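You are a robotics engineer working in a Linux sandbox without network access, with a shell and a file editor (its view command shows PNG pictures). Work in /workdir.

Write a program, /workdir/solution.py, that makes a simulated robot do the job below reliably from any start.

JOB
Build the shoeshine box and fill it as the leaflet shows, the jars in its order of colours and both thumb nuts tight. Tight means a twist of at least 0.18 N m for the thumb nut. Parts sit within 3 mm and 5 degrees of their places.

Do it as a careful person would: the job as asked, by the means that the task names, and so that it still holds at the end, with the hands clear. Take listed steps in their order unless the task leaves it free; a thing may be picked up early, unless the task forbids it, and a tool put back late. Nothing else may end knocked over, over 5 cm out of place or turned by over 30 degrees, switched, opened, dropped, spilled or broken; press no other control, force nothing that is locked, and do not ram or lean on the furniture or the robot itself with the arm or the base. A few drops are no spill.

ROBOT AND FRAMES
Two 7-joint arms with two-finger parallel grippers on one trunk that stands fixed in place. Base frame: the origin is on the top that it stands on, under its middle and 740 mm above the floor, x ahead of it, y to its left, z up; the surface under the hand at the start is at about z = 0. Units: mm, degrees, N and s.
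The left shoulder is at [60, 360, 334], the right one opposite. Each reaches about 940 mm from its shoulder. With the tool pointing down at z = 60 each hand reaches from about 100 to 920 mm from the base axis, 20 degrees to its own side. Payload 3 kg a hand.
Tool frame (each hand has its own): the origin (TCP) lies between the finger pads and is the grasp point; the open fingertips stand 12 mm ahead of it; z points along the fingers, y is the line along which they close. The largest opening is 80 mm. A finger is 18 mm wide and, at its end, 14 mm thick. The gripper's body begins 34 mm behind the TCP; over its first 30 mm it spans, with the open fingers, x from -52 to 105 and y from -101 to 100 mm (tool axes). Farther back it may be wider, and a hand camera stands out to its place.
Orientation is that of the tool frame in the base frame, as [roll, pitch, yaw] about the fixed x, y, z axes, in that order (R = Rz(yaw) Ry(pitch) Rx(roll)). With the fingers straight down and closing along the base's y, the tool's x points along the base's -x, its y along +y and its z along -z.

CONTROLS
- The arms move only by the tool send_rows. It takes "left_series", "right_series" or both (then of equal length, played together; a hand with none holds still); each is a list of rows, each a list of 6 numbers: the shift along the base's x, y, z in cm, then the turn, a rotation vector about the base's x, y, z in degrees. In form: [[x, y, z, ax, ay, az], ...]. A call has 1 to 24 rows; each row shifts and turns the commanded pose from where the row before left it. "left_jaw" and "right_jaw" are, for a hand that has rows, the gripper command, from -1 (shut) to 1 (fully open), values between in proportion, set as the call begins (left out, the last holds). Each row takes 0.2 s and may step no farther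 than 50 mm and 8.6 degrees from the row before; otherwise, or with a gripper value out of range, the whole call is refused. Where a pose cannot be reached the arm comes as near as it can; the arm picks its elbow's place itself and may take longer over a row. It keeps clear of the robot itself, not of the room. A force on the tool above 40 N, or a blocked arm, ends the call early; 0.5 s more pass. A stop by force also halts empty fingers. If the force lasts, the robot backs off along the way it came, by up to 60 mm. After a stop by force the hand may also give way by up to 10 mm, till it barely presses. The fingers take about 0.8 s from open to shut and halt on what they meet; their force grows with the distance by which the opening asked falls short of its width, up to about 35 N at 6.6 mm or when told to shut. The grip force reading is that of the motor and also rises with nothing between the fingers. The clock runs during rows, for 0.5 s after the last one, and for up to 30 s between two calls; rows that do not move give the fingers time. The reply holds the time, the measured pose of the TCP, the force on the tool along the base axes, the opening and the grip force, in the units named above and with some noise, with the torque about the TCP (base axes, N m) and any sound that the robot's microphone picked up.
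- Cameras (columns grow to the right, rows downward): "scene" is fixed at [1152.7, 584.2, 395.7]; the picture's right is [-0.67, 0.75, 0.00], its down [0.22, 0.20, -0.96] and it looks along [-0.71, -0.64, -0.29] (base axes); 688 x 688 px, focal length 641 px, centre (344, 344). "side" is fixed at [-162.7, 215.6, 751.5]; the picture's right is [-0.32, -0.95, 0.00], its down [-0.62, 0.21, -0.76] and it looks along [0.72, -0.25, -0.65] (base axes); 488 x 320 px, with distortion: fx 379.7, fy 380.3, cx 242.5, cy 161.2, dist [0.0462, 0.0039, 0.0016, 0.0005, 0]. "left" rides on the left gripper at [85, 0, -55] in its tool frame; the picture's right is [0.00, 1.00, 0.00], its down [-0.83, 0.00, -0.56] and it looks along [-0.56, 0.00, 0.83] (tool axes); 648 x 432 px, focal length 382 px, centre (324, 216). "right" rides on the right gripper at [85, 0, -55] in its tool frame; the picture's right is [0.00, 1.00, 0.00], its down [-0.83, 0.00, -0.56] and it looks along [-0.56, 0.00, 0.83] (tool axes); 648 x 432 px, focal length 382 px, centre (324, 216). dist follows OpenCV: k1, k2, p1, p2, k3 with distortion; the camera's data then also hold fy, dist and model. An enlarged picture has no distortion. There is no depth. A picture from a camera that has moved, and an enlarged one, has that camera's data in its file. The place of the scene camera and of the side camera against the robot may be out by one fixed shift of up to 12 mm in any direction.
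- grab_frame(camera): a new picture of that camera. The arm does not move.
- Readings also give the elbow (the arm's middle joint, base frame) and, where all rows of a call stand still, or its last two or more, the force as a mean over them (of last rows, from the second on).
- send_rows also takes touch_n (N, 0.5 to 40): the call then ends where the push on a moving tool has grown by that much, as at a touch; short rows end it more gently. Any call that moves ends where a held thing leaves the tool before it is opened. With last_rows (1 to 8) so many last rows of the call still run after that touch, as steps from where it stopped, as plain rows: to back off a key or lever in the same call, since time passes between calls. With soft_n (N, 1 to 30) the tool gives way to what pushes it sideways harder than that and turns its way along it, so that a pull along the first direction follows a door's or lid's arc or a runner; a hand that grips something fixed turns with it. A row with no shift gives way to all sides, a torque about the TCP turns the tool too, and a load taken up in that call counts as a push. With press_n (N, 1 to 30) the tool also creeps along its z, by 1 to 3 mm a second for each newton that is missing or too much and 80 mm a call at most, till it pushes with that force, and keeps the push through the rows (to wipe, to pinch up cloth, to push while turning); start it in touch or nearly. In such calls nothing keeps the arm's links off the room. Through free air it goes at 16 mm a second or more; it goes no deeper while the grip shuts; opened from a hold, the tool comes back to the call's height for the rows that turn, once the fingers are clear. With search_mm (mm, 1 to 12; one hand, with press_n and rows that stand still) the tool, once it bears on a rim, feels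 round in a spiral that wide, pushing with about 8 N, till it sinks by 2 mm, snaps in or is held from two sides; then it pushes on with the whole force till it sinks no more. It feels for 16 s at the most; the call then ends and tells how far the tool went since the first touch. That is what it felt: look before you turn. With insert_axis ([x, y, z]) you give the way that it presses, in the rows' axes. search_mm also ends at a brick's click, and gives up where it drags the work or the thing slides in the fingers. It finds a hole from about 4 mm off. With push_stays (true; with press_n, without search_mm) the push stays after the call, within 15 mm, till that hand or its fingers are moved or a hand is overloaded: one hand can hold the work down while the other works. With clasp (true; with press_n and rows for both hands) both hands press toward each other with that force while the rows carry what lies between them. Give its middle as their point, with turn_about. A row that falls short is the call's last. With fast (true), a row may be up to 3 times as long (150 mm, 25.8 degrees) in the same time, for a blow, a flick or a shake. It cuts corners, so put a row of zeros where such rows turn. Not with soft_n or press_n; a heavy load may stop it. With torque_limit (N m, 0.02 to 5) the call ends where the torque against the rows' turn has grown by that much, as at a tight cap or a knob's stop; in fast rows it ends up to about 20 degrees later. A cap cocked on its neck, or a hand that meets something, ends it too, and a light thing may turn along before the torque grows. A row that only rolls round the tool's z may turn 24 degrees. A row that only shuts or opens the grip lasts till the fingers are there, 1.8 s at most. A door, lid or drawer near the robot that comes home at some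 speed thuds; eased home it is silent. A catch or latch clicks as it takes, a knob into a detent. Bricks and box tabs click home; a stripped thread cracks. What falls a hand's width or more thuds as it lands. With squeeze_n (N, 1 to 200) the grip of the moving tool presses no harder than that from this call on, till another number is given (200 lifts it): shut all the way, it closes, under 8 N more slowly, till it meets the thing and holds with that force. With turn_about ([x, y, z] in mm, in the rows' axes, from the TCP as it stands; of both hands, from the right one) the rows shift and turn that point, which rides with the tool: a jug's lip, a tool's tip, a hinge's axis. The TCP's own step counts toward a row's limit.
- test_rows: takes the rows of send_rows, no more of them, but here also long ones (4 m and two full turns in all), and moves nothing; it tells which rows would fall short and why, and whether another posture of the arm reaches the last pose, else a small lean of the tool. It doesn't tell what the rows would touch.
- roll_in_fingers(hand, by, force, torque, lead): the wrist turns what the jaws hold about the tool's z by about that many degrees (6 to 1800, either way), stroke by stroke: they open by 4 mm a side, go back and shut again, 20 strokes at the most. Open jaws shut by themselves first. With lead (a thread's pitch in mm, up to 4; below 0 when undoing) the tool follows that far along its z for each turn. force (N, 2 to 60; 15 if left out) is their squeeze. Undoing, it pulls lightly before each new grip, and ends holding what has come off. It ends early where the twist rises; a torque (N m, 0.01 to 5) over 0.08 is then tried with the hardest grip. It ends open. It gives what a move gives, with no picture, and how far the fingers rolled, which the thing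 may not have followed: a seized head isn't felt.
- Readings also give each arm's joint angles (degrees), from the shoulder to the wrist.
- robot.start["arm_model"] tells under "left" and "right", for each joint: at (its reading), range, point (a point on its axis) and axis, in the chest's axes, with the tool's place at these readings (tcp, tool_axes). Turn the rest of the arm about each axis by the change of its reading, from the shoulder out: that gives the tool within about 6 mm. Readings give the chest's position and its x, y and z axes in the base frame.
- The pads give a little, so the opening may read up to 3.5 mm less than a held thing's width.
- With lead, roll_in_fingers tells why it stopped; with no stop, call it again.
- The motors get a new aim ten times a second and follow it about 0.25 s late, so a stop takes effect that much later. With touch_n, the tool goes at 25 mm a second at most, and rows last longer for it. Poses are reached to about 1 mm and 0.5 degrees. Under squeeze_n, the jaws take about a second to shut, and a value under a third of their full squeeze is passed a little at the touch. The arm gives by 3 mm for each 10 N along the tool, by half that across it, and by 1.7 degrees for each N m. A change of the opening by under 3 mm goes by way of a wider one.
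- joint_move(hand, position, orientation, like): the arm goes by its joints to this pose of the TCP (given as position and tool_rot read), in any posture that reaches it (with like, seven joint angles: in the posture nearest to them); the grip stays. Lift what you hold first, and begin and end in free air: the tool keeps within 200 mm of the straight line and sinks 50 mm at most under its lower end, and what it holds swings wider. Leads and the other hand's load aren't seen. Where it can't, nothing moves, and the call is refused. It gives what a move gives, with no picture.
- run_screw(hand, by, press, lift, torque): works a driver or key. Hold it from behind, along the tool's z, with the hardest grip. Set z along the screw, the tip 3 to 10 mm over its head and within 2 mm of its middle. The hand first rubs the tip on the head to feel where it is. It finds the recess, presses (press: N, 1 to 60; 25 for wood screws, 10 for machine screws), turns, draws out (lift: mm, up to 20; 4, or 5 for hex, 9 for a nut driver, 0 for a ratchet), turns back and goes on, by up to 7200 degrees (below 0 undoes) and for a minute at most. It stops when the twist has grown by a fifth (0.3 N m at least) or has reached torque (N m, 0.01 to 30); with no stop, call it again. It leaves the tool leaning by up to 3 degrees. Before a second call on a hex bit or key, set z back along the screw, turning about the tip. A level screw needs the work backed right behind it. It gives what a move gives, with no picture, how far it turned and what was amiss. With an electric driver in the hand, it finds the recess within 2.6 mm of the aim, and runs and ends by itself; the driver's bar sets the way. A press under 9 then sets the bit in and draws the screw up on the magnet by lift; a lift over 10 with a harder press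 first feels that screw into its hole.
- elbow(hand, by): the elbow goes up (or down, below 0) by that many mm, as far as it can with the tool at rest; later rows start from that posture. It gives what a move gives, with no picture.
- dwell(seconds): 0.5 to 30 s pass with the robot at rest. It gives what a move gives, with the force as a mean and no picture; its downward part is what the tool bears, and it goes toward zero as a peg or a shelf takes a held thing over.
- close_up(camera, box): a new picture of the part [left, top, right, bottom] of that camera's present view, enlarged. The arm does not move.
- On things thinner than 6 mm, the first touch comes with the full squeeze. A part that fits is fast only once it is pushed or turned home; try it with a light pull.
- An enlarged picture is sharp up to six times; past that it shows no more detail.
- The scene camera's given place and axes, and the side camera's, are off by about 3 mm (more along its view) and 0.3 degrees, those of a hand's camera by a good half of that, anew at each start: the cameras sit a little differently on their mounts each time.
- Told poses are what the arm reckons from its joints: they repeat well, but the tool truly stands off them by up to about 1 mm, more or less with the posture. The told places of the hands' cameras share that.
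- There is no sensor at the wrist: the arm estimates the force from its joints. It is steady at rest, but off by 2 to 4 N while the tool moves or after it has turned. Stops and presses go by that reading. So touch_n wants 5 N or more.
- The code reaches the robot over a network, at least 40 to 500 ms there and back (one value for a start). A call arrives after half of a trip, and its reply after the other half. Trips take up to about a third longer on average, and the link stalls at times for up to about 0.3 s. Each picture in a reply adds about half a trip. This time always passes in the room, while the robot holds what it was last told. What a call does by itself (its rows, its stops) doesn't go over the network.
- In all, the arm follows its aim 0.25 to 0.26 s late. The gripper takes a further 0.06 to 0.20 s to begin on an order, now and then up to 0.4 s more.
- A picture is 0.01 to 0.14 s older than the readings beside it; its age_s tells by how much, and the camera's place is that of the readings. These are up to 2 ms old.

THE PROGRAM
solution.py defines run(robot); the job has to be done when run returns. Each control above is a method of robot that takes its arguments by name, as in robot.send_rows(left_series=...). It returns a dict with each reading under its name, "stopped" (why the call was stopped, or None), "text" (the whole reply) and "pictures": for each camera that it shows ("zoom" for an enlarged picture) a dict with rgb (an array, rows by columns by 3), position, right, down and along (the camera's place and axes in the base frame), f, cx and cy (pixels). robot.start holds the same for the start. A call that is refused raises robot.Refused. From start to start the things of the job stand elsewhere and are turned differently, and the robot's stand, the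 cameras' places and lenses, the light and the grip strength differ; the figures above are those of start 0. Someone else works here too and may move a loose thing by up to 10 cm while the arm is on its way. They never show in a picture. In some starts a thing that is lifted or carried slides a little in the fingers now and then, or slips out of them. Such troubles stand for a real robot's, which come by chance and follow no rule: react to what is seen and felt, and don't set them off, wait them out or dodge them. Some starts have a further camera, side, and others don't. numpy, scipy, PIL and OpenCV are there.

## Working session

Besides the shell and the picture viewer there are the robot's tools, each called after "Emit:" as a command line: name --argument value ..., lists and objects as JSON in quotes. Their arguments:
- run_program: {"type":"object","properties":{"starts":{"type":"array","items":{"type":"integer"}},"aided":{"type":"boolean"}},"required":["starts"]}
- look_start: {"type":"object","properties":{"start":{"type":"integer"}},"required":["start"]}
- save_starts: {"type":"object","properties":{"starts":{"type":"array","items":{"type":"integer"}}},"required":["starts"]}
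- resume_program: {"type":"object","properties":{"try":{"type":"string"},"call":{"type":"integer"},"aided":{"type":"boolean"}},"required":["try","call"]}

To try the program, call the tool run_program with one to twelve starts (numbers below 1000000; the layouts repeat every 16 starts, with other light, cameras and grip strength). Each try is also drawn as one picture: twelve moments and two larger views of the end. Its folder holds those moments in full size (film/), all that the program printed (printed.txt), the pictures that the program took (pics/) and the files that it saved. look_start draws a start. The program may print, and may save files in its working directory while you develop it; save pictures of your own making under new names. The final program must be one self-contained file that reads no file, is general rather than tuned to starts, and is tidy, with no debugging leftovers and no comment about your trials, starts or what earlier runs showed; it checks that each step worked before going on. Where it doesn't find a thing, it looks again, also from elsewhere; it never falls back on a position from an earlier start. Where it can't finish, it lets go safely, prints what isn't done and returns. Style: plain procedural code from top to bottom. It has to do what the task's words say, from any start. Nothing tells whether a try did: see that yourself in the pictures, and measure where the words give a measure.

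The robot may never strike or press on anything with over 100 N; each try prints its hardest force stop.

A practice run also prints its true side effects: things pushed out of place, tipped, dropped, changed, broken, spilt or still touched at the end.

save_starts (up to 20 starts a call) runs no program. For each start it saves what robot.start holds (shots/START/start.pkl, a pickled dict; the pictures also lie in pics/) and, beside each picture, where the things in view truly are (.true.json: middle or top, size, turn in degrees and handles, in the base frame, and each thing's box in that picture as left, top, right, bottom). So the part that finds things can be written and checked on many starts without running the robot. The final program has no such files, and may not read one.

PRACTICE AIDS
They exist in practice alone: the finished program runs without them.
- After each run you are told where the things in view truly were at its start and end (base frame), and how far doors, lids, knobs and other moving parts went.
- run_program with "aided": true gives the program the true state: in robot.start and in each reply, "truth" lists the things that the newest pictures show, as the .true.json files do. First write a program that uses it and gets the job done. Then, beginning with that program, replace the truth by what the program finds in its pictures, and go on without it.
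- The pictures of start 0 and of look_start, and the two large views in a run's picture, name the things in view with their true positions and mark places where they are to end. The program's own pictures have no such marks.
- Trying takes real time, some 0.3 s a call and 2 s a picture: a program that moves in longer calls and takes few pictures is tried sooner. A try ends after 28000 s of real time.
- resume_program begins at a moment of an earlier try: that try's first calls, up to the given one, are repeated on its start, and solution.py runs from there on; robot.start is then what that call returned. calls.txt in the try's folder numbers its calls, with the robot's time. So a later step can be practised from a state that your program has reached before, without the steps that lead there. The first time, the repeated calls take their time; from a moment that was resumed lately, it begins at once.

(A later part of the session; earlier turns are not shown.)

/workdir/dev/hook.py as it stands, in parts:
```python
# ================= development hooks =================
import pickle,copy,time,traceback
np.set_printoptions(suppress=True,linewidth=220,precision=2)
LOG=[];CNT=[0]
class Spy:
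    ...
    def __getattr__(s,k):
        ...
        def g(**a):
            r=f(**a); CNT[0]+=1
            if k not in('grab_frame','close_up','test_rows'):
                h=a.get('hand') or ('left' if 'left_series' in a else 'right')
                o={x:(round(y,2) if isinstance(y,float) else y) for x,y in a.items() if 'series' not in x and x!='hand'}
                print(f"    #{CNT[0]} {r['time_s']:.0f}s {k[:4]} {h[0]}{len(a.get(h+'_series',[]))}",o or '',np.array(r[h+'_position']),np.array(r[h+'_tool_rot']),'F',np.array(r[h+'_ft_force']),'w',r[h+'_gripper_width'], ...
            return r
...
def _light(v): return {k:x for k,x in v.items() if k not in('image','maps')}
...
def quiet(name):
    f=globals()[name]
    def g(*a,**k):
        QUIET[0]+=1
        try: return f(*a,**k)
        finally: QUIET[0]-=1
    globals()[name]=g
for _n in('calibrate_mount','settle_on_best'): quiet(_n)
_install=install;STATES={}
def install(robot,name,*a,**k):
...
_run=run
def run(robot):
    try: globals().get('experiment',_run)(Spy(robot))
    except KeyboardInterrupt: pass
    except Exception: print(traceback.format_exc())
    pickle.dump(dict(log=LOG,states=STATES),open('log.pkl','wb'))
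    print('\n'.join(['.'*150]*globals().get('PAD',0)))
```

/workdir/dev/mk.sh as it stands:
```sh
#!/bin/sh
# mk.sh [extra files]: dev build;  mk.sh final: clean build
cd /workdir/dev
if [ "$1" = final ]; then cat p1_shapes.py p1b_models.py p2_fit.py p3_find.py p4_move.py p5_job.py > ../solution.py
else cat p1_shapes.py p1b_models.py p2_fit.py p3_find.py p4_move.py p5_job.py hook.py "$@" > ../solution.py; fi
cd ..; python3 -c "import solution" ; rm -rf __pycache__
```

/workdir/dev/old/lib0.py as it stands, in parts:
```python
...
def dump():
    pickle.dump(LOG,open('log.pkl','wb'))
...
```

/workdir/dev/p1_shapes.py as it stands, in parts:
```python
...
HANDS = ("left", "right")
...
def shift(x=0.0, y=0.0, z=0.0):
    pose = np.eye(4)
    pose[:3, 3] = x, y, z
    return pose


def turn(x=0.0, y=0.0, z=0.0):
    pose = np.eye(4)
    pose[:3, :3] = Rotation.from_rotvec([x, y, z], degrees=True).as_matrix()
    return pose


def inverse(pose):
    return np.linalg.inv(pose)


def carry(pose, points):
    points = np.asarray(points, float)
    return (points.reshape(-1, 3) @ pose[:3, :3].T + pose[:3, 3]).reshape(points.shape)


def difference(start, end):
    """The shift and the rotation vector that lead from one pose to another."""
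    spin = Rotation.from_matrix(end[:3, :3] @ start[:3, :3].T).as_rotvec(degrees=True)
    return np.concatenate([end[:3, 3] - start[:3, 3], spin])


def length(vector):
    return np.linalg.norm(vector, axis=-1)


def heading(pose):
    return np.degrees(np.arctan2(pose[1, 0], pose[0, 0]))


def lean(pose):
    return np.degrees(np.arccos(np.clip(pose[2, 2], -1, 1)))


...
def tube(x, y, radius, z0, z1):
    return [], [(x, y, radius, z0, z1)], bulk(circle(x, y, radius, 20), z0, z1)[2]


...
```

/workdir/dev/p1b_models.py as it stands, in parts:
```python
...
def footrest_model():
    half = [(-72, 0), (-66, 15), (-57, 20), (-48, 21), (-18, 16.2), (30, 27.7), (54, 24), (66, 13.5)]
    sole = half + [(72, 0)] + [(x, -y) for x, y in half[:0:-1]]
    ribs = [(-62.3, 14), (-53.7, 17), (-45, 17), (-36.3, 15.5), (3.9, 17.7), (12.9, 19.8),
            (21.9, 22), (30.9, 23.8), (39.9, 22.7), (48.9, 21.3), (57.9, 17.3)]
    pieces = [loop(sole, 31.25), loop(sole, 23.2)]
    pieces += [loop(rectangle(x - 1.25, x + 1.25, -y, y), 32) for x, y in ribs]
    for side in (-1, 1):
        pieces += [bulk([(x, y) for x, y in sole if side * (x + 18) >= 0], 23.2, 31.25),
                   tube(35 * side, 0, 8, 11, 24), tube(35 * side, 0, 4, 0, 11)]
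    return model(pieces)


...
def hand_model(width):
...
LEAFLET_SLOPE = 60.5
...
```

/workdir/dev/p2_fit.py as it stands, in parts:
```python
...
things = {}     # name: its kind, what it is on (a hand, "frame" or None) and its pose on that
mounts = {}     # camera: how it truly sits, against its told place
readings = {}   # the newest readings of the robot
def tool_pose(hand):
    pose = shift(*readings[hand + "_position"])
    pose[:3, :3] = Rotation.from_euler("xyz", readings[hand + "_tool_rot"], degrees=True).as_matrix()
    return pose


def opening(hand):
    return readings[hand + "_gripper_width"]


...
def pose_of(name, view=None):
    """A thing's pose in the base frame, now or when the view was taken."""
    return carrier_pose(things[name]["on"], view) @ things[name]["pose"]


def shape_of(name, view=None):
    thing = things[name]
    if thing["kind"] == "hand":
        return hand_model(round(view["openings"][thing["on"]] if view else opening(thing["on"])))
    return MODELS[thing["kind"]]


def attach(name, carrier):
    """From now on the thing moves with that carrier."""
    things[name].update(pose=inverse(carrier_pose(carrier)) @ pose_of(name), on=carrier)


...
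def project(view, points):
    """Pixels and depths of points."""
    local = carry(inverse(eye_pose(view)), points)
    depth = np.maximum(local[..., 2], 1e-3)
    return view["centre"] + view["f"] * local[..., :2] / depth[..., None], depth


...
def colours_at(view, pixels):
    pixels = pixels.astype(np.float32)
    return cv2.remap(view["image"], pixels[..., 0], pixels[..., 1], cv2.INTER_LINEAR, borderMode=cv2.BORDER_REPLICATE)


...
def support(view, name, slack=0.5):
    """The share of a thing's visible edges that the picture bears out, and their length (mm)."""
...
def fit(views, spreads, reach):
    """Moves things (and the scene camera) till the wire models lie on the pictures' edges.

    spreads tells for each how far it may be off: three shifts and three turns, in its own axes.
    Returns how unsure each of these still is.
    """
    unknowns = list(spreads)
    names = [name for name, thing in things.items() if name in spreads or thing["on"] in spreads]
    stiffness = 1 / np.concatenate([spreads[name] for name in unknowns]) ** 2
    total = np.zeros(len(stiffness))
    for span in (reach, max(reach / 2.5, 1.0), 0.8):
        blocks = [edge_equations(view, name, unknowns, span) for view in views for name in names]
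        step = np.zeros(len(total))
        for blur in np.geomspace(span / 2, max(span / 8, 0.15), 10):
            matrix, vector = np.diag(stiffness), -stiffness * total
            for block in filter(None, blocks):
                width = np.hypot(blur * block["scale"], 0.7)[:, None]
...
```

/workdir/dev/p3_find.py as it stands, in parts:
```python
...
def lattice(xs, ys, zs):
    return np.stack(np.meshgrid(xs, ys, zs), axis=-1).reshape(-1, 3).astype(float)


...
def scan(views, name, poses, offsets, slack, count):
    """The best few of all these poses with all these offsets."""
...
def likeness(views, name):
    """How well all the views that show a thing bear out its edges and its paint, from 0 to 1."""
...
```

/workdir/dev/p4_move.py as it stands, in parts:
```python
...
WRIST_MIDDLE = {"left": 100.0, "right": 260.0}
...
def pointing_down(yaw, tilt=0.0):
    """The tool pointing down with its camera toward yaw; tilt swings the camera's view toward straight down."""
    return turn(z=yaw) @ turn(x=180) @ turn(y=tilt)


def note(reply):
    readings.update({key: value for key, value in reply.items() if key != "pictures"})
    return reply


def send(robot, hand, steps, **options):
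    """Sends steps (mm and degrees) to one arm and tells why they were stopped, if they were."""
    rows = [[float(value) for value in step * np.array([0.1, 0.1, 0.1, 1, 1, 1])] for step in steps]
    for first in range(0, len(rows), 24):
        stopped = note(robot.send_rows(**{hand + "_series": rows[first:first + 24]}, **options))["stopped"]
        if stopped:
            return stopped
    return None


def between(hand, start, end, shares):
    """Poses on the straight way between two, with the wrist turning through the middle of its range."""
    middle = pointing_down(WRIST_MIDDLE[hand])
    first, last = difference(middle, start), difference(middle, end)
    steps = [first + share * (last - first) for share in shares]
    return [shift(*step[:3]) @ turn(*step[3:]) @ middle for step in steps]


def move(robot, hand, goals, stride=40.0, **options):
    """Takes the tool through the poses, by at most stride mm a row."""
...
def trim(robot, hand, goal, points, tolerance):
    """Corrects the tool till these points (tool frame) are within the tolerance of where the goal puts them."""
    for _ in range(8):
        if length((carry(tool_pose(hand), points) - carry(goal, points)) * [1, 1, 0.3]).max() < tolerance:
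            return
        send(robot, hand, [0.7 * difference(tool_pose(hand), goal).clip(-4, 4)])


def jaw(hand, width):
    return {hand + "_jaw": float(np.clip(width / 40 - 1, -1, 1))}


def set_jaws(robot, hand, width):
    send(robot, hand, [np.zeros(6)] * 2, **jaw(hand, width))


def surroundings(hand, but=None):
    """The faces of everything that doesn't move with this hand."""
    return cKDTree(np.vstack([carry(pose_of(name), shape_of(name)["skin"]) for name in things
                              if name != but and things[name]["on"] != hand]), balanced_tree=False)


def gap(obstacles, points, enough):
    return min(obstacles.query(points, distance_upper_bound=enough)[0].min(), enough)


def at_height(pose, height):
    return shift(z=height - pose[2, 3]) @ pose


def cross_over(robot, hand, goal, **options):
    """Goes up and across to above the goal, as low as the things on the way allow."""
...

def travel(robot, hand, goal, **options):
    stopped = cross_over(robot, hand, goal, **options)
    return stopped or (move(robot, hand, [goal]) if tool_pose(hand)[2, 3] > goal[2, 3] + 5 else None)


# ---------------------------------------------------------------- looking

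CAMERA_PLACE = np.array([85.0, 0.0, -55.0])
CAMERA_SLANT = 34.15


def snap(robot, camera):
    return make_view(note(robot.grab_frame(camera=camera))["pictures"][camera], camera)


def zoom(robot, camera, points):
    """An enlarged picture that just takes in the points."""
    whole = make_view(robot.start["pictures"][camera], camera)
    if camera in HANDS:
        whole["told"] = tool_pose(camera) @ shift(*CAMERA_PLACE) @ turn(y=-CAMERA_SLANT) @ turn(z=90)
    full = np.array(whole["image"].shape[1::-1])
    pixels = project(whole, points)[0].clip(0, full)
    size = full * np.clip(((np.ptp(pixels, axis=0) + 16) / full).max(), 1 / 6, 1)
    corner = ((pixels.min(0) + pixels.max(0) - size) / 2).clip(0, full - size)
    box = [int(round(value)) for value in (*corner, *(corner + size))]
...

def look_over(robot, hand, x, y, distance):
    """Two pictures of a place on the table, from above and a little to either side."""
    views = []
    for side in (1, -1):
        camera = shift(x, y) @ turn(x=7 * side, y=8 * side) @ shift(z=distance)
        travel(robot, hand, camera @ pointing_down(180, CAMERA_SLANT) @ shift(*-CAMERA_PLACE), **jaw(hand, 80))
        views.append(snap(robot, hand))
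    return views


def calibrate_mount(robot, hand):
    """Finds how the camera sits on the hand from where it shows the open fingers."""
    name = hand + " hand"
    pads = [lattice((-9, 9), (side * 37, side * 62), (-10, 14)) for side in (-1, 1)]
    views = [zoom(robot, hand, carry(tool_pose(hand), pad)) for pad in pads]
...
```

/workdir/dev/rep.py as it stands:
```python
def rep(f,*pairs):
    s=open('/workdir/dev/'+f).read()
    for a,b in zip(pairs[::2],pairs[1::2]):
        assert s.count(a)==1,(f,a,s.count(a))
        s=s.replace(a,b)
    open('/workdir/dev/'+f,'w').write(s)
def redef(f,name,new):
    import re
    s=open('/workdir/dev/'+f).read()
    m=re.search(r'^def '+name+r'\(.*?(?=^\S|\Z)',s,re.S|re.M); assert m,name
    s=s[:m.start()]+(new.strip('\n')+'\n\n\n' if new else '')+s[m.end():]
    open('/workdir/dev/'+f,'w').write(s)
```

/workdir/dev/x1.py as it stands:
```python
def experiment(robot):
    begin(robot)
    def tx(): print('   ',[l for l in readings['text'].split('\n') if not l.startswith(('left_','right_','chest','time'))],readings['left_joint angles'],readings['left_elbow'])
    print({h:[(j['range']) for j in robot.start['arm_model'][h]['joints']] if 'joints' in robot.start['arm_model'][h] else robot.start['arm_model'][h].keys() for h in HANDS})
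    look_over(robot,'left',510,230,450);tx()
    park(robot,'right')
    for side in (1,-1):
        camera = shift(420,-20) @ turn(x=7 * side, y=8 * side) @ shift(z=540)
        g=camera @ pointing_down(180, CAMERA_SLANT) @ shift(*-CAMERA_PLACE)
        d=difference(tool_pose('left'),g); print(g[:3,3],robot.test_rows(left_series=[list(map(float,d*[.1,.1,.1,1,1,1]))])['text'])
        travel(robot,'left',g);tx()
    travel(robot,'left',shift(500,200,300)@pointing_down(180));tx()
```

```bash
cd /workdir/dev; export OMP_NUM_THREADS=1 OPENBLAS_NUM_THREADS=1
python3 - <<'E'
from rep import *
rep('p2_fit.py','''    names = [name for name, thing in things.items() if name in spreads or thing["on"] in spreads]
''','''    names = [name for name, thing in things.items() if name in spreads or thing["on"] in spreads] or list(things)
''')
rep('p1b_models.py','tube(35 * side, 0, 8, 11, 24), tube(35 * side, 0, 4, 0, 11)','tube(35 * side, 0, 8.5, 10.5, 24), tube(35 * side, 0, 3.8, 0, 10.5)')
rep('p4_move.py','for _ in range(8):\n        if length((carry','for _ in range(4):\n        if length((carry','0.7 * difference(tool','0.6 * difference(tool')
redef('p4_move.py','travel','''
def travel(robot, hand, goal, **options):
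    stopped = cross_over(robot, hand, goal, **options)
    return stopped or (move(robot, hand, [goal]) if tool_pose(hand)[2, 3] > goal[2, 3] + 5 else None)


def lift(robot, hand, height, stride):
    return move(robot, hand, [shift(z=height) @ tool_pose(hand)], stride)


def in_reach(robot, hand, goal):
    way = between(hand, tool_pose(hand), goal, (0, 0.5, 1))
    rows = [as_row(difference(a, b)) for a, b in zip(way, way[1:])]
    return "row 2" not in robot.test_rows(**{hand + "_series": rows})["text"]


def park(robot, hand):
    if length(difference(tool_pose(hand), PARKED[hand])) > 30:
        travel(robot, hand, PARKED[hand])


def other_hand(hand):
    return HANDS[hand == "left"]
''')
rep('p4_move.py','''    rows = [[float(value) for value in step * np.array([0.1, 0.1, 0.1, 1, 1, 1])] for step in steps]
''','''    rows = [as_row(step) for step in steps]
''','def send(robot','''def as_row(step):
    return (np.asarray(step) * [0.1, 0.1, 0.1, 1, 1, 1]).tolist()


def send(robot''','def note(reply)','''PARKED = {"left": shift(400, 480, 380) @ pointing_down(150), "right": shift(450, -450, 380) @ pointing_down(230)}


def note(reply)''')
redef('p4_move.py','look_over','''
def look_over(robot, hand, x, y, distance):
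    """Two pictures of a place on the table, from above and a little to either side."""
    views = []
    for side in (1, -1):
        camera = shift(x, y) @ turn(x=7 * side, y=8 * side) @ shift(z=distance)
        for yaw in (180, WRIST_MIDDLE[hand], 2 * WRIST_MIDDLE[hand] - 180):
            tool = camera @ pointing_down(yaw, CAMERA_SLANT) @ shift(*-CAMERA_PLACE)
            if in_reach(robot, hand, tool):
                travel(robot, hand, tool, **jaw(hand, 80))
                break
        views.append(snap(robot, hand))
    return views
''')
E
cat > p5_job.py <<'E'
# ---------------------------------------------------------------- the kit

def handling(rest, turns, grips=(), width=0, wide=0, loose=0, entry=0, span=0):
    """What handling a kind of part needs.

    rest: its height as laid out; turns: how many turns about its upright leave it the same;
    grips: (x, z, yaw, tilt) of the tool on it; width, wide, loose: the opening that holds it, that takes it
    and that lets it go; entry: how far it sinks into its place; span: how far out its fitting ends lie.
    """
    return {"rest": rest, "turns": [turn(z=360 * k / turns) for k in range(turns)],
            "grips": [shift(x, 0, z) @ pointing_down(yaw, tilt) for x, z, yaw, tilt in grips],
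            "width": width, "wide": wide, "loose": loose, "entry": entry, "ends": lattice((-span, span), (0,), (0,))}


KINDS = {
    "frame": handling(0, 2),
    "leaflet": handling(2, 1),
    "jar holder": handling(9, 2, [(28, 17, 0, 0)], 56, 70, 66, 12, 104),
    "brush holder": handling(9, 2, [(28, 18, 0, 0)], 56, 68, 59, 12, 104),
    "jar": handling(9, 24, [(0, 40, 0, 0)], 45, 62, 52, 16),
    "dauber": handling(9, 24, [(0, 86, 0, 0)], 24.6, 42, 36, 16),
    "brush": handling(9, 2, [(0, 36, 0, 0)], 40, 54, 47, 16, 55),
    "end panel": handling(9, 2, [(16, 120, 0, 0)], 6, 24, 14, 56, 70),
    "side panel": handling(9, 2, [(34, 48, 0, 20)], 6, 24, 12, 56, 124),
    "top bar": handling(17, 2, [(20, 11, 0, 20)], 44, 60, 60, 26, 112),
    "nut": handling(9, 12, [(0, 14.5, 15, 0)], 26, 40, 40, 14),
    "footrest": handling(12, 1, [(-18, 30, 0, 0), (-18, 30, 180, 0)], 36, 56, 56, 10.5, 35),
}
# Where each hand looks first, and for what: name, kind and paint.
LOOKOUTS = [
    ("left", 510, 230, [("jar holder", "jar holder", "wood"), ("brush holder", "brush holder", "wood"),
                        ("black jar", "jar", "black"), ("red jar", "jar", "red"), ("blue jar", "jar", "blue"),
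                        ("brush", "brush", "pale wood"),
                        ("first dauber", "dauber", "bristle"), ("second dauber", "dauber", "bristle")]),
    ("left", 350, 60, [("leaflet", "leaflet", "paper")]),
    ("right", 480, -110, [("frame", "frame", "wood")]),
    ("right", 510, -410, [("top bar", "top bar", "wood"), ("footrest", "footrest", "iron"),
                          ("first nut", "nut", "brass"), ("second nut", "nut", "brass"),
                          ("first side panel", "side panel", "dark wood"),
                          ("second side panel", "side panel", "dark wood"),
                          ("first end panel", "end panel", "dark wood"),
                          ("second end panel", "end panel", "dark wood")]),
]
COLOURS = ("black", "red", "blue")
PLAN_DISCS = carry(turn(x=LEAFLET_SLOPE), lattice((99.5, 126.5, 153.5), (31,), (0,)))

# How far things may be off when they are fitted: three shifts and three turns.
LYING = (4, 4, 3, 0.3, 0.3, 3)
LEANING = (3, 3, 3, 1.5, 1.5, 2)
HELD = (2, 0.5, 2, 0.5, 3, 0.7)
FRAME = (2, 2, 1, 0.2, 0.2, 0.5)
SCENE = (4, 4, 4, 0.15, 0.15, 0.15)
FOUND = 0.35    # the least likeness from afar
SEEN = 0.5      # and from near by


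def steps_for(colours):
    """The leaflet's steps: each part's name and its place on the frame."""
    return [("jar holder", shift(0, -36, 14)), ("brush holder", shift(0, 36, 14)),
            *[(colour + " jar", shift(x, -36, 14)) for colour, x in zip(colours, (-68, 0, 68))],
            ("brush", shift(0, 36, 14)), ("first dauber", shift(-85, 36, 14)), ("second dauber", shift(85, 36, 14)),
            ("first end panel", shift(129, 0, 14) @ turn(z=90)), ("second end panel", shift(-129, 0, 14) @ turn(z=90)),
            ("first side panel", shift(0, 75, 14)), ("second side panel", shift(0, -75, 14)),
            ("top bar", shift(0, 0, 136)),
            ("first nut", shift(112, 0, 148)), ("second nut", shift(-112, 0, 148)),
            ("footrest", shift(0, 0, 137.5))]


def kind_of(name):
    return KINDS[things[name]["kind"]]


# ---------------------------------------------------------------- finding things

def search(views, name, x, y, reach):
    """Looks for a thing around a place in the views and tells whether it is there."""
    radius = min(length(shape_of(name)["corners"][:, :2]).max(), 120)
    yaws = np.arange(0, 360 / len(kind_of(name)["turns"]), np.degrees(5 / radius))
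    poses = [shift(x, y, kind_of(name)["rest"]) @ turn(z=yaw) for yaw in yaws]
    offsets = lattice(np.arange(-reach, reach, 4), np.arange(-reach, reach, 4), (0,))
    return settle_on_best(views, name, scan(views, name, poses, offsets, 2, 6), LYING, 6) > FOUND


def free_hand(y):
    """The hand on that side of the table, or the other if it holds something."""
    hand = "left" if y > -60 else "right"
    return other_hand(hand) if sum(thing["on"] == hand for thing in things.values()) > 1 else hand


def locate(robot, name):
    """Looks for a thing where it was last, then around there, then over the rest of the table."""
    attach(name, None)
    last = pose_of(name)
    places = [last[:2, 3] + step for step in ((0, 0), (0, 130), (0, -130))] + [lookout[1:3] for lookout in LOOKOUTS]
    for x, y in np.clip(places, (340, -500), (640, 400)):
        hand = free_hand(y)
        park(robot, other_hand(hand))
        if search(look_over(robot, hand, x, y, 420), name, x, y, 180):
            spins = [pose_of(name) @ spin for spin in kind_of(name)["turns"]]
            things[name]["pose"] = min(spins, key=lambda pose: length(difference(last, pose)[3:]))
            return True
        things[name]["pose"] = last
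    return False


def read_colours(robot):
    """The order of the jars' colours in the leaflet's plan, or None."""
    x, y, _ = carry(pose_of("leaflet"), PLAN_DISCS[1])
    for distance in (340, 420):
        park(robot, other_hand(free_hand(y)))
        views = look_over(robot, free_hand(y), x + 70, y, distance)
        if settle_on_best(views, "leaflet", [pose_of("leaflet")], LYING, 6) > SEEN:
            for view in views:
                discs = colours_at(view, project(view, carry(pose_of("leaflet"), PLAN_DISCS))[0][None])[0]
                redness = (discs[:, 0] - discs[:, 2]) / discs.sum(axis=1)
                if np.diff(np.sort(redness)).min() > 0.08:
                    return [("blue", "black", "red")[rank] for rank in np.argsort(np.argsort(redness))]
        locate(robot, "leaflet")
    return None


def calibrate_scene(robot):
    """Finds the scene camera's true place from the things that the hands have found."""
    parts = [name for name in things if not things[name]["on"]]
    view = zoom(robot, "scene", np.vstack([carry(pose_of(name), shape_of(name)["corners"]) for name in parts]))
    results = []
    for guess in lattice((-9, 0, 9), (-9, 0, 9), (0,)):
        mounts["scene"] = shift(*guess)
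        fit([view], {"scene": (8, 8, 8, 0.3, 0.3, 0.3)}, 9)
        results.append((sum(support(view, name)[0] for name in parts), mounts["scene"]))
    mounts["scene"] = max(results, key=lambda result: result[0])[1]


def survey(robot):
    """Finds everything of the job. Returns what is missing, if anything is."""
    for hand, x, y, wanted in LOOKOUTS:
        park(robot, other_hand(hand))
        views = look_over(robot, hand, x, y, 450)
        if np.allclose(mounts[hand], np.eye(4)):
            calibrate_mount(robot, hand)
        for name, kind, paint in wanted:
            things[name] = {"kind": kind, "paint": paint, "on": None, "pose": shift(x, y)}
            if not search(views, name, x, y, 220):
                things[name]["pose"] = shift(x - 40, y)
                if not locate(robot, name):
                    return name
    if pose_of("frame")[:3, 0] @ pose_of("leaflet")[:3, 0] < 0:
        things["frame"]["pose"] = pose_of("frame") @ turn(z=180)
    calibrate_scene(robot)
    return None


# ---------------------------------------------------------------- taking a part

def ease(hand, tool, width, obstacles):
    """How well the hand can work at this pose: by the room around it and the turn of its wrist."""
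    twist = abs(difference(pointing_down(WRIST_MIDDLE[hand]), tool)[5])
    return gap(obstacles, carry(tool, hand_model(width)["skin"]), 14) - twist / 30 - max(twist - 110, 0)


def plan_grip(hand, name, target):
    """The tool's pose on the part, and which of its like turns to take where it lies and where it goes."""
    kind, obstacles = kind_of(name), surroundings(hand, but=name)
    plans = []
    for grip in kind["grips"]:
        ends = [max(((ease(hand, pose @ spin @ grip, kind[width], obstacles), spin) for spin in kind["turns"]),
                    key=lambda end: end[0]) for pose, width in ((pose_of(name), "wide"), (target, "loose"))]
        plans.append((ends[0][0] + ends[1][0], grip, ends[0][1], ends[1][1]))
    return max(plans, key=lambda plan: plan[0])[1:]


def levelled(pose):
    return shift(*pose[:3, 3]) @ turn(z=heading(pose))


def holds(hand, name):
    return abs(opening(hand) - kind_of(name)["width"]) < 3 + 0.15 * kind_of(name)["width"]


def take(robot, hand, name, grip):
    """Measures the part from two sides, grips it and lifts it. Tells whether that worked."""
    views = []
    cross_over(robot, hand, shift(z=70) @ pose_of(name) @ grip @ shift(y=40), **jaw(hand, kind_of(name)["wide"]))
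    for guesses in (lattice((-7, 0, 7), (0,), (-8, 0, 8)), lattice((0,), (0,), (-4, 0, 4))):
        if views:
            travel(robot, hand, shift(z=35) @ pose_of(name) @ grip)
        views.append(snap(robot, hand))
        poses = [pose_of(name) @ shift(*guess) for guess in guesses]
        if settle_on_best(views, name, poses, LYING if lean(poses[0]) < 1.5 else LEANING, 6) < SEEN:
            return False
    goal = pose_of(name) @ grip
    move(robot, hand, [shift(z=25) @ goal, goal], 5, touch_n=10)
    if tool_pose(hand)[2, 3] < goal[2, 3] + 3:
        trim(robot, hand, goal, lattice((-30, 30), (0,), (0,)), 1.0)
        set_jaws(robot, hand, 0)
        if holds(hand, name):
            things[name].update(on=hand, pose=inverse(grip))
            lift(robot, hand, 30, 8)
            if holds(hand, name):
                return True
    let_go(robot, hand, name, None)
    return False


def let_go(robot, hand, name, carrier):
    set_jaws(robot, hand, max(kind_of(name)["loose"], opening(hand)))
    attach(name, carrier)
    lift(robot, hand, 45, 15)


# ---------------------------------------------------------------- putting a part in its place

def frame_likeness(view):
    scores, extents = np.array([support(view, name) for name in things if "frame" in (name, things[name]["on"])]).T
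    return (scores @ extents + 30) / (extents.sum() + 30)


def measure(robot, hand, name, guesses, spread):
    """Measures a part against the frame with the hand's camera and the scene camera. Returns its likeness."""
    corners = np.vstack([carry(pose_of(thing), shape_of(thing)["corners"]) for thing in ("frame", name)])
    views = [snap(robot, hand), zoom(robot, "scene", corners)]
    things["frame"]["pose"] = at_height(levelled(pose_of("frame")), 0)
    fit(views, {"frame": FRAME, "scene": SCENE}, 6)
    if frame_likeness(views[1]) < FOUND:
        return None
    settle_on_best(views, name, guesses, spread, 5)
    fit(views, {name: spread, "frame": FRAME, "scene": SCENE}, 2)
    return likeness(views, name)


def slid_poses(hand, name):
    """How a part may have slid and turned between the pads."""
    return [tool_pose(hand) @ shift(x, 0, z) @ turn(y=angle) @ things[name]["pose"]
            for x, angle, z in lattice((-7, 0, 7), (-6, 0, 6), (0, 6))]


def lower(robot, hand, depth):
    count = int(depth / 2.5) + 1
    return send(robot, hand, [(0, 0, -depth / count, 0, 0, 0)] * count, touch_n=10)


def put(robot, hand, name, place):
    """Carries the held part to its place and lowers it in. Tells whether it went in."""
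    entry = kind_of(name)["entry"]

    def goal(height):
        return shift(z=height) @ pose_of("frame") @ place @ inverse(things[name]["pose"])

    def height():
        return tool_pose(hand)[2, 3] - goal(0)[2, 3]

    cross_over(robot, hand, goal(entry + 20))
    for _ in range(7):
        score = measure(robot, hand, name, slid_poses(hand, name), HELD) if holds(hand, name) else 0
        if score is None and locate(robot, "frame"):
            park(robot, other_hand(hand))
            cross_over(robot, hand, goal(entry + 20))
            continue
        if not score or not holds(hand, name):
            return False
        miss = difference(tool_pose(hand), goal(entry + 6))
        if length(miss) > 5:
            move(robot, hand, [goal(max(height(), entry + 10)), goal(entry + 6)], 15)
            continue
        move(robot, hand, [goal(entry + 2)])
        trim(robot, hand, goal(entry + 2), carry(things[name]["pose"], kind_of(name)["ends"]), 0.6)
        lower(robot, hand, height() + 2)
        if height() < entry - 4:
            if height() > 2 and things[name]["kind"] != "nut":
                lower(robot, hand, height() + 2)
            return True
        move(robot, hand, [goal(entry + 6)])
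    return False


def tighten(robot, hand):
    """Runs the held nut down its rod and tells whether it came to the twist asked for."""
    wrist = readings[hand + "_joint angles"][6]
    for _ in range(6):
        stopped = note(robot.roll_in_fingers(hand=hand, by=1800, lead=1.25, torque=0.27))["stopped"]
        if stopped:
            break
    lift(robot, hand, 30, 15)
    send(robot, hand, [(0, 0, 0, 0, 0, (readings[hand + "_joint angles"][6] - wrist) / 24)] * 24)
    return "twist" in (stopped or "")


def sits(name, place):
    """Whether a part on the frame is at its place."""
    pose = inverse(place) @ things[name]["pose"]
    return length(carry(pose, kind_of(name)["ends"]) - kind_of(name)["ends"]).max() < 2.7 and lean(pose) < 4


def install(robot, name, place):
    """Brings a part to its place, over again if it is gone, slips or sits badly. Tells whether it is there."""
    for _ in range(5):
        hand = free_hand(pose_of(name)[1, 3])
        park(robot, other_hand(hand))
        grip, here, there = plan_grip(hand, name, pose_of("frame") @ place)
        things[name]["pose"] = things[name]["pose"] @ here
        if take(robot, hand, name, grip):
            if put(robot, hand, name, place @ there):
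                attach(name, "frame")
                fast = things[name]["kind"] != "nut" or tighten(robot, hand)
                let_go(robot, hand, name, "frame")
                score = measure(robot, hand, name, [pose_of(name), pose_of("frame") @ place @ there], LEANING)
                if score and score > SEEN and sits(name, place @ there) and fast:
                    return True
            elif holds(hand, name):
                return False
        if not locate(robot, name):
            return False
    return False


def begin(robot):
    for store in (things, mounts, readings):
        store.clear()
    note(robot.start)
    mounts.update({camera: np.eye(4) for camera in (*HANDS, "scene")})
    things.update({hand + " hand": {"kind": "hand", "on": hand, "pose": np.eye(4)} for hand in HANDS})


def run(robot):
    begin(robot)
    missing = survey(robot)
    colours = None if missing else read_colours(robot)
    print(missing, colours)
    for name, place in steps_for(colours):
        if not install(robot, name, place):
            print("Not done:", name)
            break
    for hand in HANDS:
        park(robot, hand)
E
python3 - <<'E'
from rep import *
s=open('hook.py').read()
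a=s.index("for _n in('calibrate_mount'");b=s.index('_install=install')
s=s[:a]+'''for _n in('calibrate_mount','calibrate_scene'): quiet(_n)
_sob=settle_on_best
def settle_on_best(views,name,poses,spread,reach):
    before=copy.deepcopy((things,mounts)); QUIET[0]+=1
    try: r=_sob(views,name,poses,spread,reach)
    finally: QUIET[0]-=1
    LOG.append(dict(views=[_light(v) for v in views],before=before,after=copy.deepcopy((things,mounts)),name=name,poses=poses,spread=spread,reach=reach,readings=dict(readings)))
    print(f"   best{len(LOG)-1} {name} on {things[name]['on']} L={r:.2f} d{difference(np.eye(4),inverse(before[0][name]['pose'])@things[name]['pose']).round(1)} at {pose_of(name)[:3,3].round(0)} lean {lean(pose_of(name)):.0f}")
    return r
EVENTS=[]
def watch(fn,bad):
    f=globals()[fn]
    def g(*a,**k):
        r=f(*a,**k); t=f"{fn}({','.join(x for x in a if isinstance(x,str))})={round(r,2) if isinstance(r,float) else r}"
        if fn=='sits': t+=str(difference(np.eye(4),inverse(a[1])@things[a[0]]['pose']).round(1))
        print('  >',t)
        if bad(r): EVENTS.append(f'#{CNT[0]} '+t)
        return r
    globals()[fn]=g
for _n in('take','put','sits','tighten'): watch(_n,lambda r:not r)
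watch('locate',lambda r:True); watch('measure',lambda r:not r or r<.5)
'''+s[b:]
a=s.index('def run(robot):')
s=s[:a]+'''import contextlib
def run(robot):
    with open('trace.txt','w') as f, contextlib.redirect_stdout(f):
        try: globals().get('experiment',_run)(Spy(robot))
        except KeyboardInterrupt: pass
        except Exception: print(traceback.format_exc()); EVENTS.append('CRASH')
    pickle.dump(dict(log=LOG,states=STATES),open('log.pkl','wb'))
    print('last:',list(STATES)[-1:],'; '.join(EVENTS)[:400])
'''
s=s.replace("""'STOP '+str(r['stopped']) if r['stopped'] else '',*[f'SOUND {r[x]}' for x in r if 'sound' in x.lower() or 'heard' in x.lower()])""","""*[re.sub(r': the force on the tool changed by as much.*',' touch',l) for l in r['text'].split('\\n') if not l.startswith(('left_','right_','chest','time','taken')) and 'joints allow' not in l])""").replace('import pickle,','import re,pickle,')
open('hook.py','w').write(s)
E
cat > x_short.py <<'E'
_sits=sits
def sits(name,place): return _sits(name,place@shift(z=7 if 'nut' in name else 0))
def tighten(robot,hand):
    note(robot.roll_in_fingers(hand=hand,by=140,lead=1.25,torque=0.27)); return True
E
./mk.sh x_short.py; cp -r /workdir/dev /tmp/dev_bak
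```

```text
(no output)
```

```bash
cd /workdir/dev; echo "STOP_AT='brush holder'" > x1.py; ./mk.sh x1.py
```

```text
(no output)
```

Emit:
run_program --starts '[16]'

```text
start 16: the program ran to its end; ended at 110 s after 65 calls; force stops 0; side effects: none; picture: runs/012_start16/film.png
truly, at the start (base frame, mm): shine box frame middle [500.0, -93.0, 81.0], turned 90.0 degrees; side panel middle [500.0, -403.0, 34.0], turned 90.0 degrees; end panel middle [412.0, -403.0, 70.0], turned 90.0 degrees; dauber middle [369.0, 276.0, 61.0], turned -91.0 degrees; side panel middle [456.0, -403.0, 34.0], turned 90.0 degrees; end panel middle [368.0, -403.0, 70.0], turned 90.0 degrees; dauber middle [370.0, 331.0, 61.0], turned -91.0 degrees; jar holder middle [621.0, 217.0, 17.0], turned 89.0 degrees; brush holder middle [535.0, 219.0, 17.0], turned 89.0 degrees; black shoe cream jar middle [452.0, 220.0, 33.0], turned -91.0 degrees; red shoe cream jar middle [453.0, 305.0, 33.0], turned -91.0 degrees; blue shoe cream jar middle [450.0, 135.0, 33.0], turned -91.0 degrees; buffing brush middle [368.0, 161.0, 29.0], turned 89.0 degrees; top bar middle [560.0, -403.0, 23.0], turned 90.0 degrees; footrest middle [637.0, -448.0, 28.0], turned 90.0 degrees; thumb nut middle [637.0, -341.0, 16.0], turned -90.0 degrees
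truly, at the end (base frame, mm): shine box frame middle [500.0, -93.0, 81.0], turned 90.0 degrees; side panel middle [500.0, -403.0, 34.0], turned 90.0 degrees; end panel middle [412.0, -403.0, 70.0], turned 90.0 degrees; dauber middle [369.0, 276.0, 61.0], turned -91.0 degrees; side panel middle [456.0, -403.0, 34.0], turned 90.0 degrees; end panel middle [368.0, -403.0, 70.0], turned 90.0 degrees; dauber middle [370.0, 331.0, 61.0], turned -91.0 degrees; jar holder middle [536.0, -94.0, 22.0], turned 90.0 degrees; brush holder middle [535.0, 219.0, 17.0], turned 89.0 degrees; black shoe cream jar middle [452.0, 220.0, 33.0], turned -91.0 degrees; red shoe cream jar middle [453.0, 305.0, 33.0], turned -91.0 degrees; blue shoe cream jar middle [450.0, 135.0, 33.0], turned -91.0 degrees; buffing brush middle [368.0, 161.0, 29.0], turned 89.0 degrees; top bar middle [560.0, -403.0, 23.0], turned 90.0 degrees; footrest middle [637.0, -448.0, 28.0], turned 90.0 degrees; thumb nut middle [637.0, -341.0, 16.0], turned -90.0 degrees
last: ['brush holder']
```

```bash
cd /workdir; cut -c1-170 runs/012_start16/trace.txt | tail -42
```

```text
   best16 first end panel on None L=0.62 d[-98.9   6.7   9.3   0.1   0.1  89.9] at [ 411. -403.    9.] lean 0
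   best17 second end panel on None L=0.64 d[-143.3    7.1    8.3    0.1   -0.1   89.8] at [ 367. -403.    8.] lean 0
    #35 65s send r11  [ 450.4 -449.5  380.7] [ 180.    -0.3 -130.1] F [ 1.2  1.9 -1.3] w 79.9
    #37 69s send l13 {'left_jaw': 1.0} [430.  109.8 379.5] [ 170.1  -41.6 -174.3] F [-2.  -0.5  0. ] w 79.9
    #38 71s send l6  [429.8 109.6 237. ] [ 170.7  -41.9 -174.1] F [-1.2 -0.8  1.7] w 79.9
    #41 73s send l6 {'left_jaw': 1.0} [361.9 170.2 248. ] [-172.   -25.7  175.9] F [ 0.  -0.9  1.6] w 79.9
   best18 leaflet on None L=0.86 d[ 0.1  0.1  0.7  0.5 -0.1 -0. ] at [298.  13.   3.] lean 0
None ['black', 'red', 'blue']
== jar holder after call 42
    #43 77s send l15 {'left_jaw': 0.75} [659.8 243.8 248.2] [179.5   0.1  89.1] F [-1.3 -1.3  2.6] w 70.1
   best19 jar holder on None L=0.89 d[ 2.3  1.6  0.4  0.4 -0.3  0.1] at [618. 219.   8.] lean 0
    #45 80s send l5  [618.7 246.6 247.8] [-180.     0.2   89.3] F [ 1.3 -3.  -0.1] w 70.1
    #46 82s send l7  [617.9 246.4  60.8] [179.9  -0.2  89.2] F [-1.6 -1.3  2. ] w 70.1
   best20 jar holder on None L=0.82 d[-0.1 -0.4  0.3  0.2 -0.2 -0.2] at [618. 219.   9.] lean 0
    #48 85s send l12 {'touch_n': 10} [618.5 246.7  26.5] [179.9  -0.2  88.8] F [1.2 1.1 0.4] w 70.1
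    #49 86s send l2 {'left_jaw': -1.0} [618.9 246.6  26.7] [180.   -0.3  88.7] F [-0.6  1.5  2.6] w 55.7
    #50 88s send l6  [619.1 246.2  55.9] [180.   -0.3  88.7] F [ 1.6  0.3 -1.4] w 55.7
  > take(left,jar holder)=True
    #51 93s send l17  [535.1 -65.1 201.9] [-180.    -0.1   89.9] F [ 0.5  1.8 -0.7] w 55.7
   fit21 frame d[ 1.5  2.2 -0.2  0.1  0.   0.1] s1.26 [0.14, 0.79]
   best22 jar holder on left L=0.75 d[-0.2  1.1  0.6  0.1  0.3  0.7] at [534. -93. 185.] lean 0
   fit23 jar holder d[-0.3 -0.2 -0.8  0.2 -0.1 -0. ] s0.14 [0.91, 0.93]; frame d[-0.  -0.  -0.8  0.  -0.1 -0. ] s1.08 [0.79, 0.79]
  > measure(left,jar holder)=0.91
    #54 99s send l14  [534.5 -63.9  49.1] [-180.    -0.1   89.4] F [ 0.1 -1.2  0.4] w 55.7
   fit24 frame d[ 0.2  0.  -0.2  0.1 -0.1 -0. ] s0.23 [0.98, 0.77]
   best25 jar holder on left L=0.88 d[ 0.3  0.4 -0.4 -0.2 -0.2 -0. ] at [533. -92.  31.] lean 0
   fit26 jar holder d[-0.1 -0.  -0.2  0.2  0.1 -0. ] s0.14 [0.95, 0.9]; frame d[ 0.  -0.1 -0.2  0.1  0.  -0. ] s0.20 [0.98, 0.77]
  > measure(left,jar holder)=0.9
    #57 102s send l1  [536.2 -63.4  45.5] [-180.    -0.1   89.4] F [ 0.4 -1.5 -0.3] w 55.7
    #58 103s send l1  [536.2 -63.4  45.1] [-180.    -0.1   88.9] F [ 0.4 -1.4  0. ] w 55.7
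    #59 104s send l1  [535.7 -63.9  45.7] [179.7  -0.6  89.5] F [ 1.3 -1.1  0.2] w 55.7
    #60 104s send l1  [535.6 -64.   45.4] [-180.    -0.2   88.9] F [ 1.  -1.6 -0.7] w 55.7
    #61 106s send l7 {'touch_n': 10} [535.6 -64.1  31.5] [179.9  -0.1  89. ] F [0.3 2.2 4.7] w 55.7
  > put(left,jar holder)=True
    #62 108s send l2 {'left_jaw': 0.65} [535.6 -64.   31.4] [179.9  -0.1  89. ] F [-0.2  0.2  1.4] w 65.8
    #63 110s send l6  [535.2 -64.3  74.5] [179.9  -0.1  89. ] F [ 0.1  0.7 -2.2] w 65.8
   fit27 frame d[-0.2  0.  -0.3  0.2 -0.2  0. ] s0.10 [0.98, 0.76]
   best28 jar holder on frame L=0.90 d[-0.1  0.  -0.1  0.1 -0.1 -0. ] at [534. -93.  14.] lean 0
   fit29 jar holder d[-0.1 -0.  -0.1  0.  -0.  -0. ] s0.18 [0.97, 0.9]; frame d[ 0.2  0.   0.1 -0.   0.   0. ] s0.16 [0.99, 0.77]
  > measure(left,jar holder)=0.9
  > sits(jar holder)=True[-0.5 -0.   0.   0.2 -0.1 -0.2]
== brush holder after call 65
```

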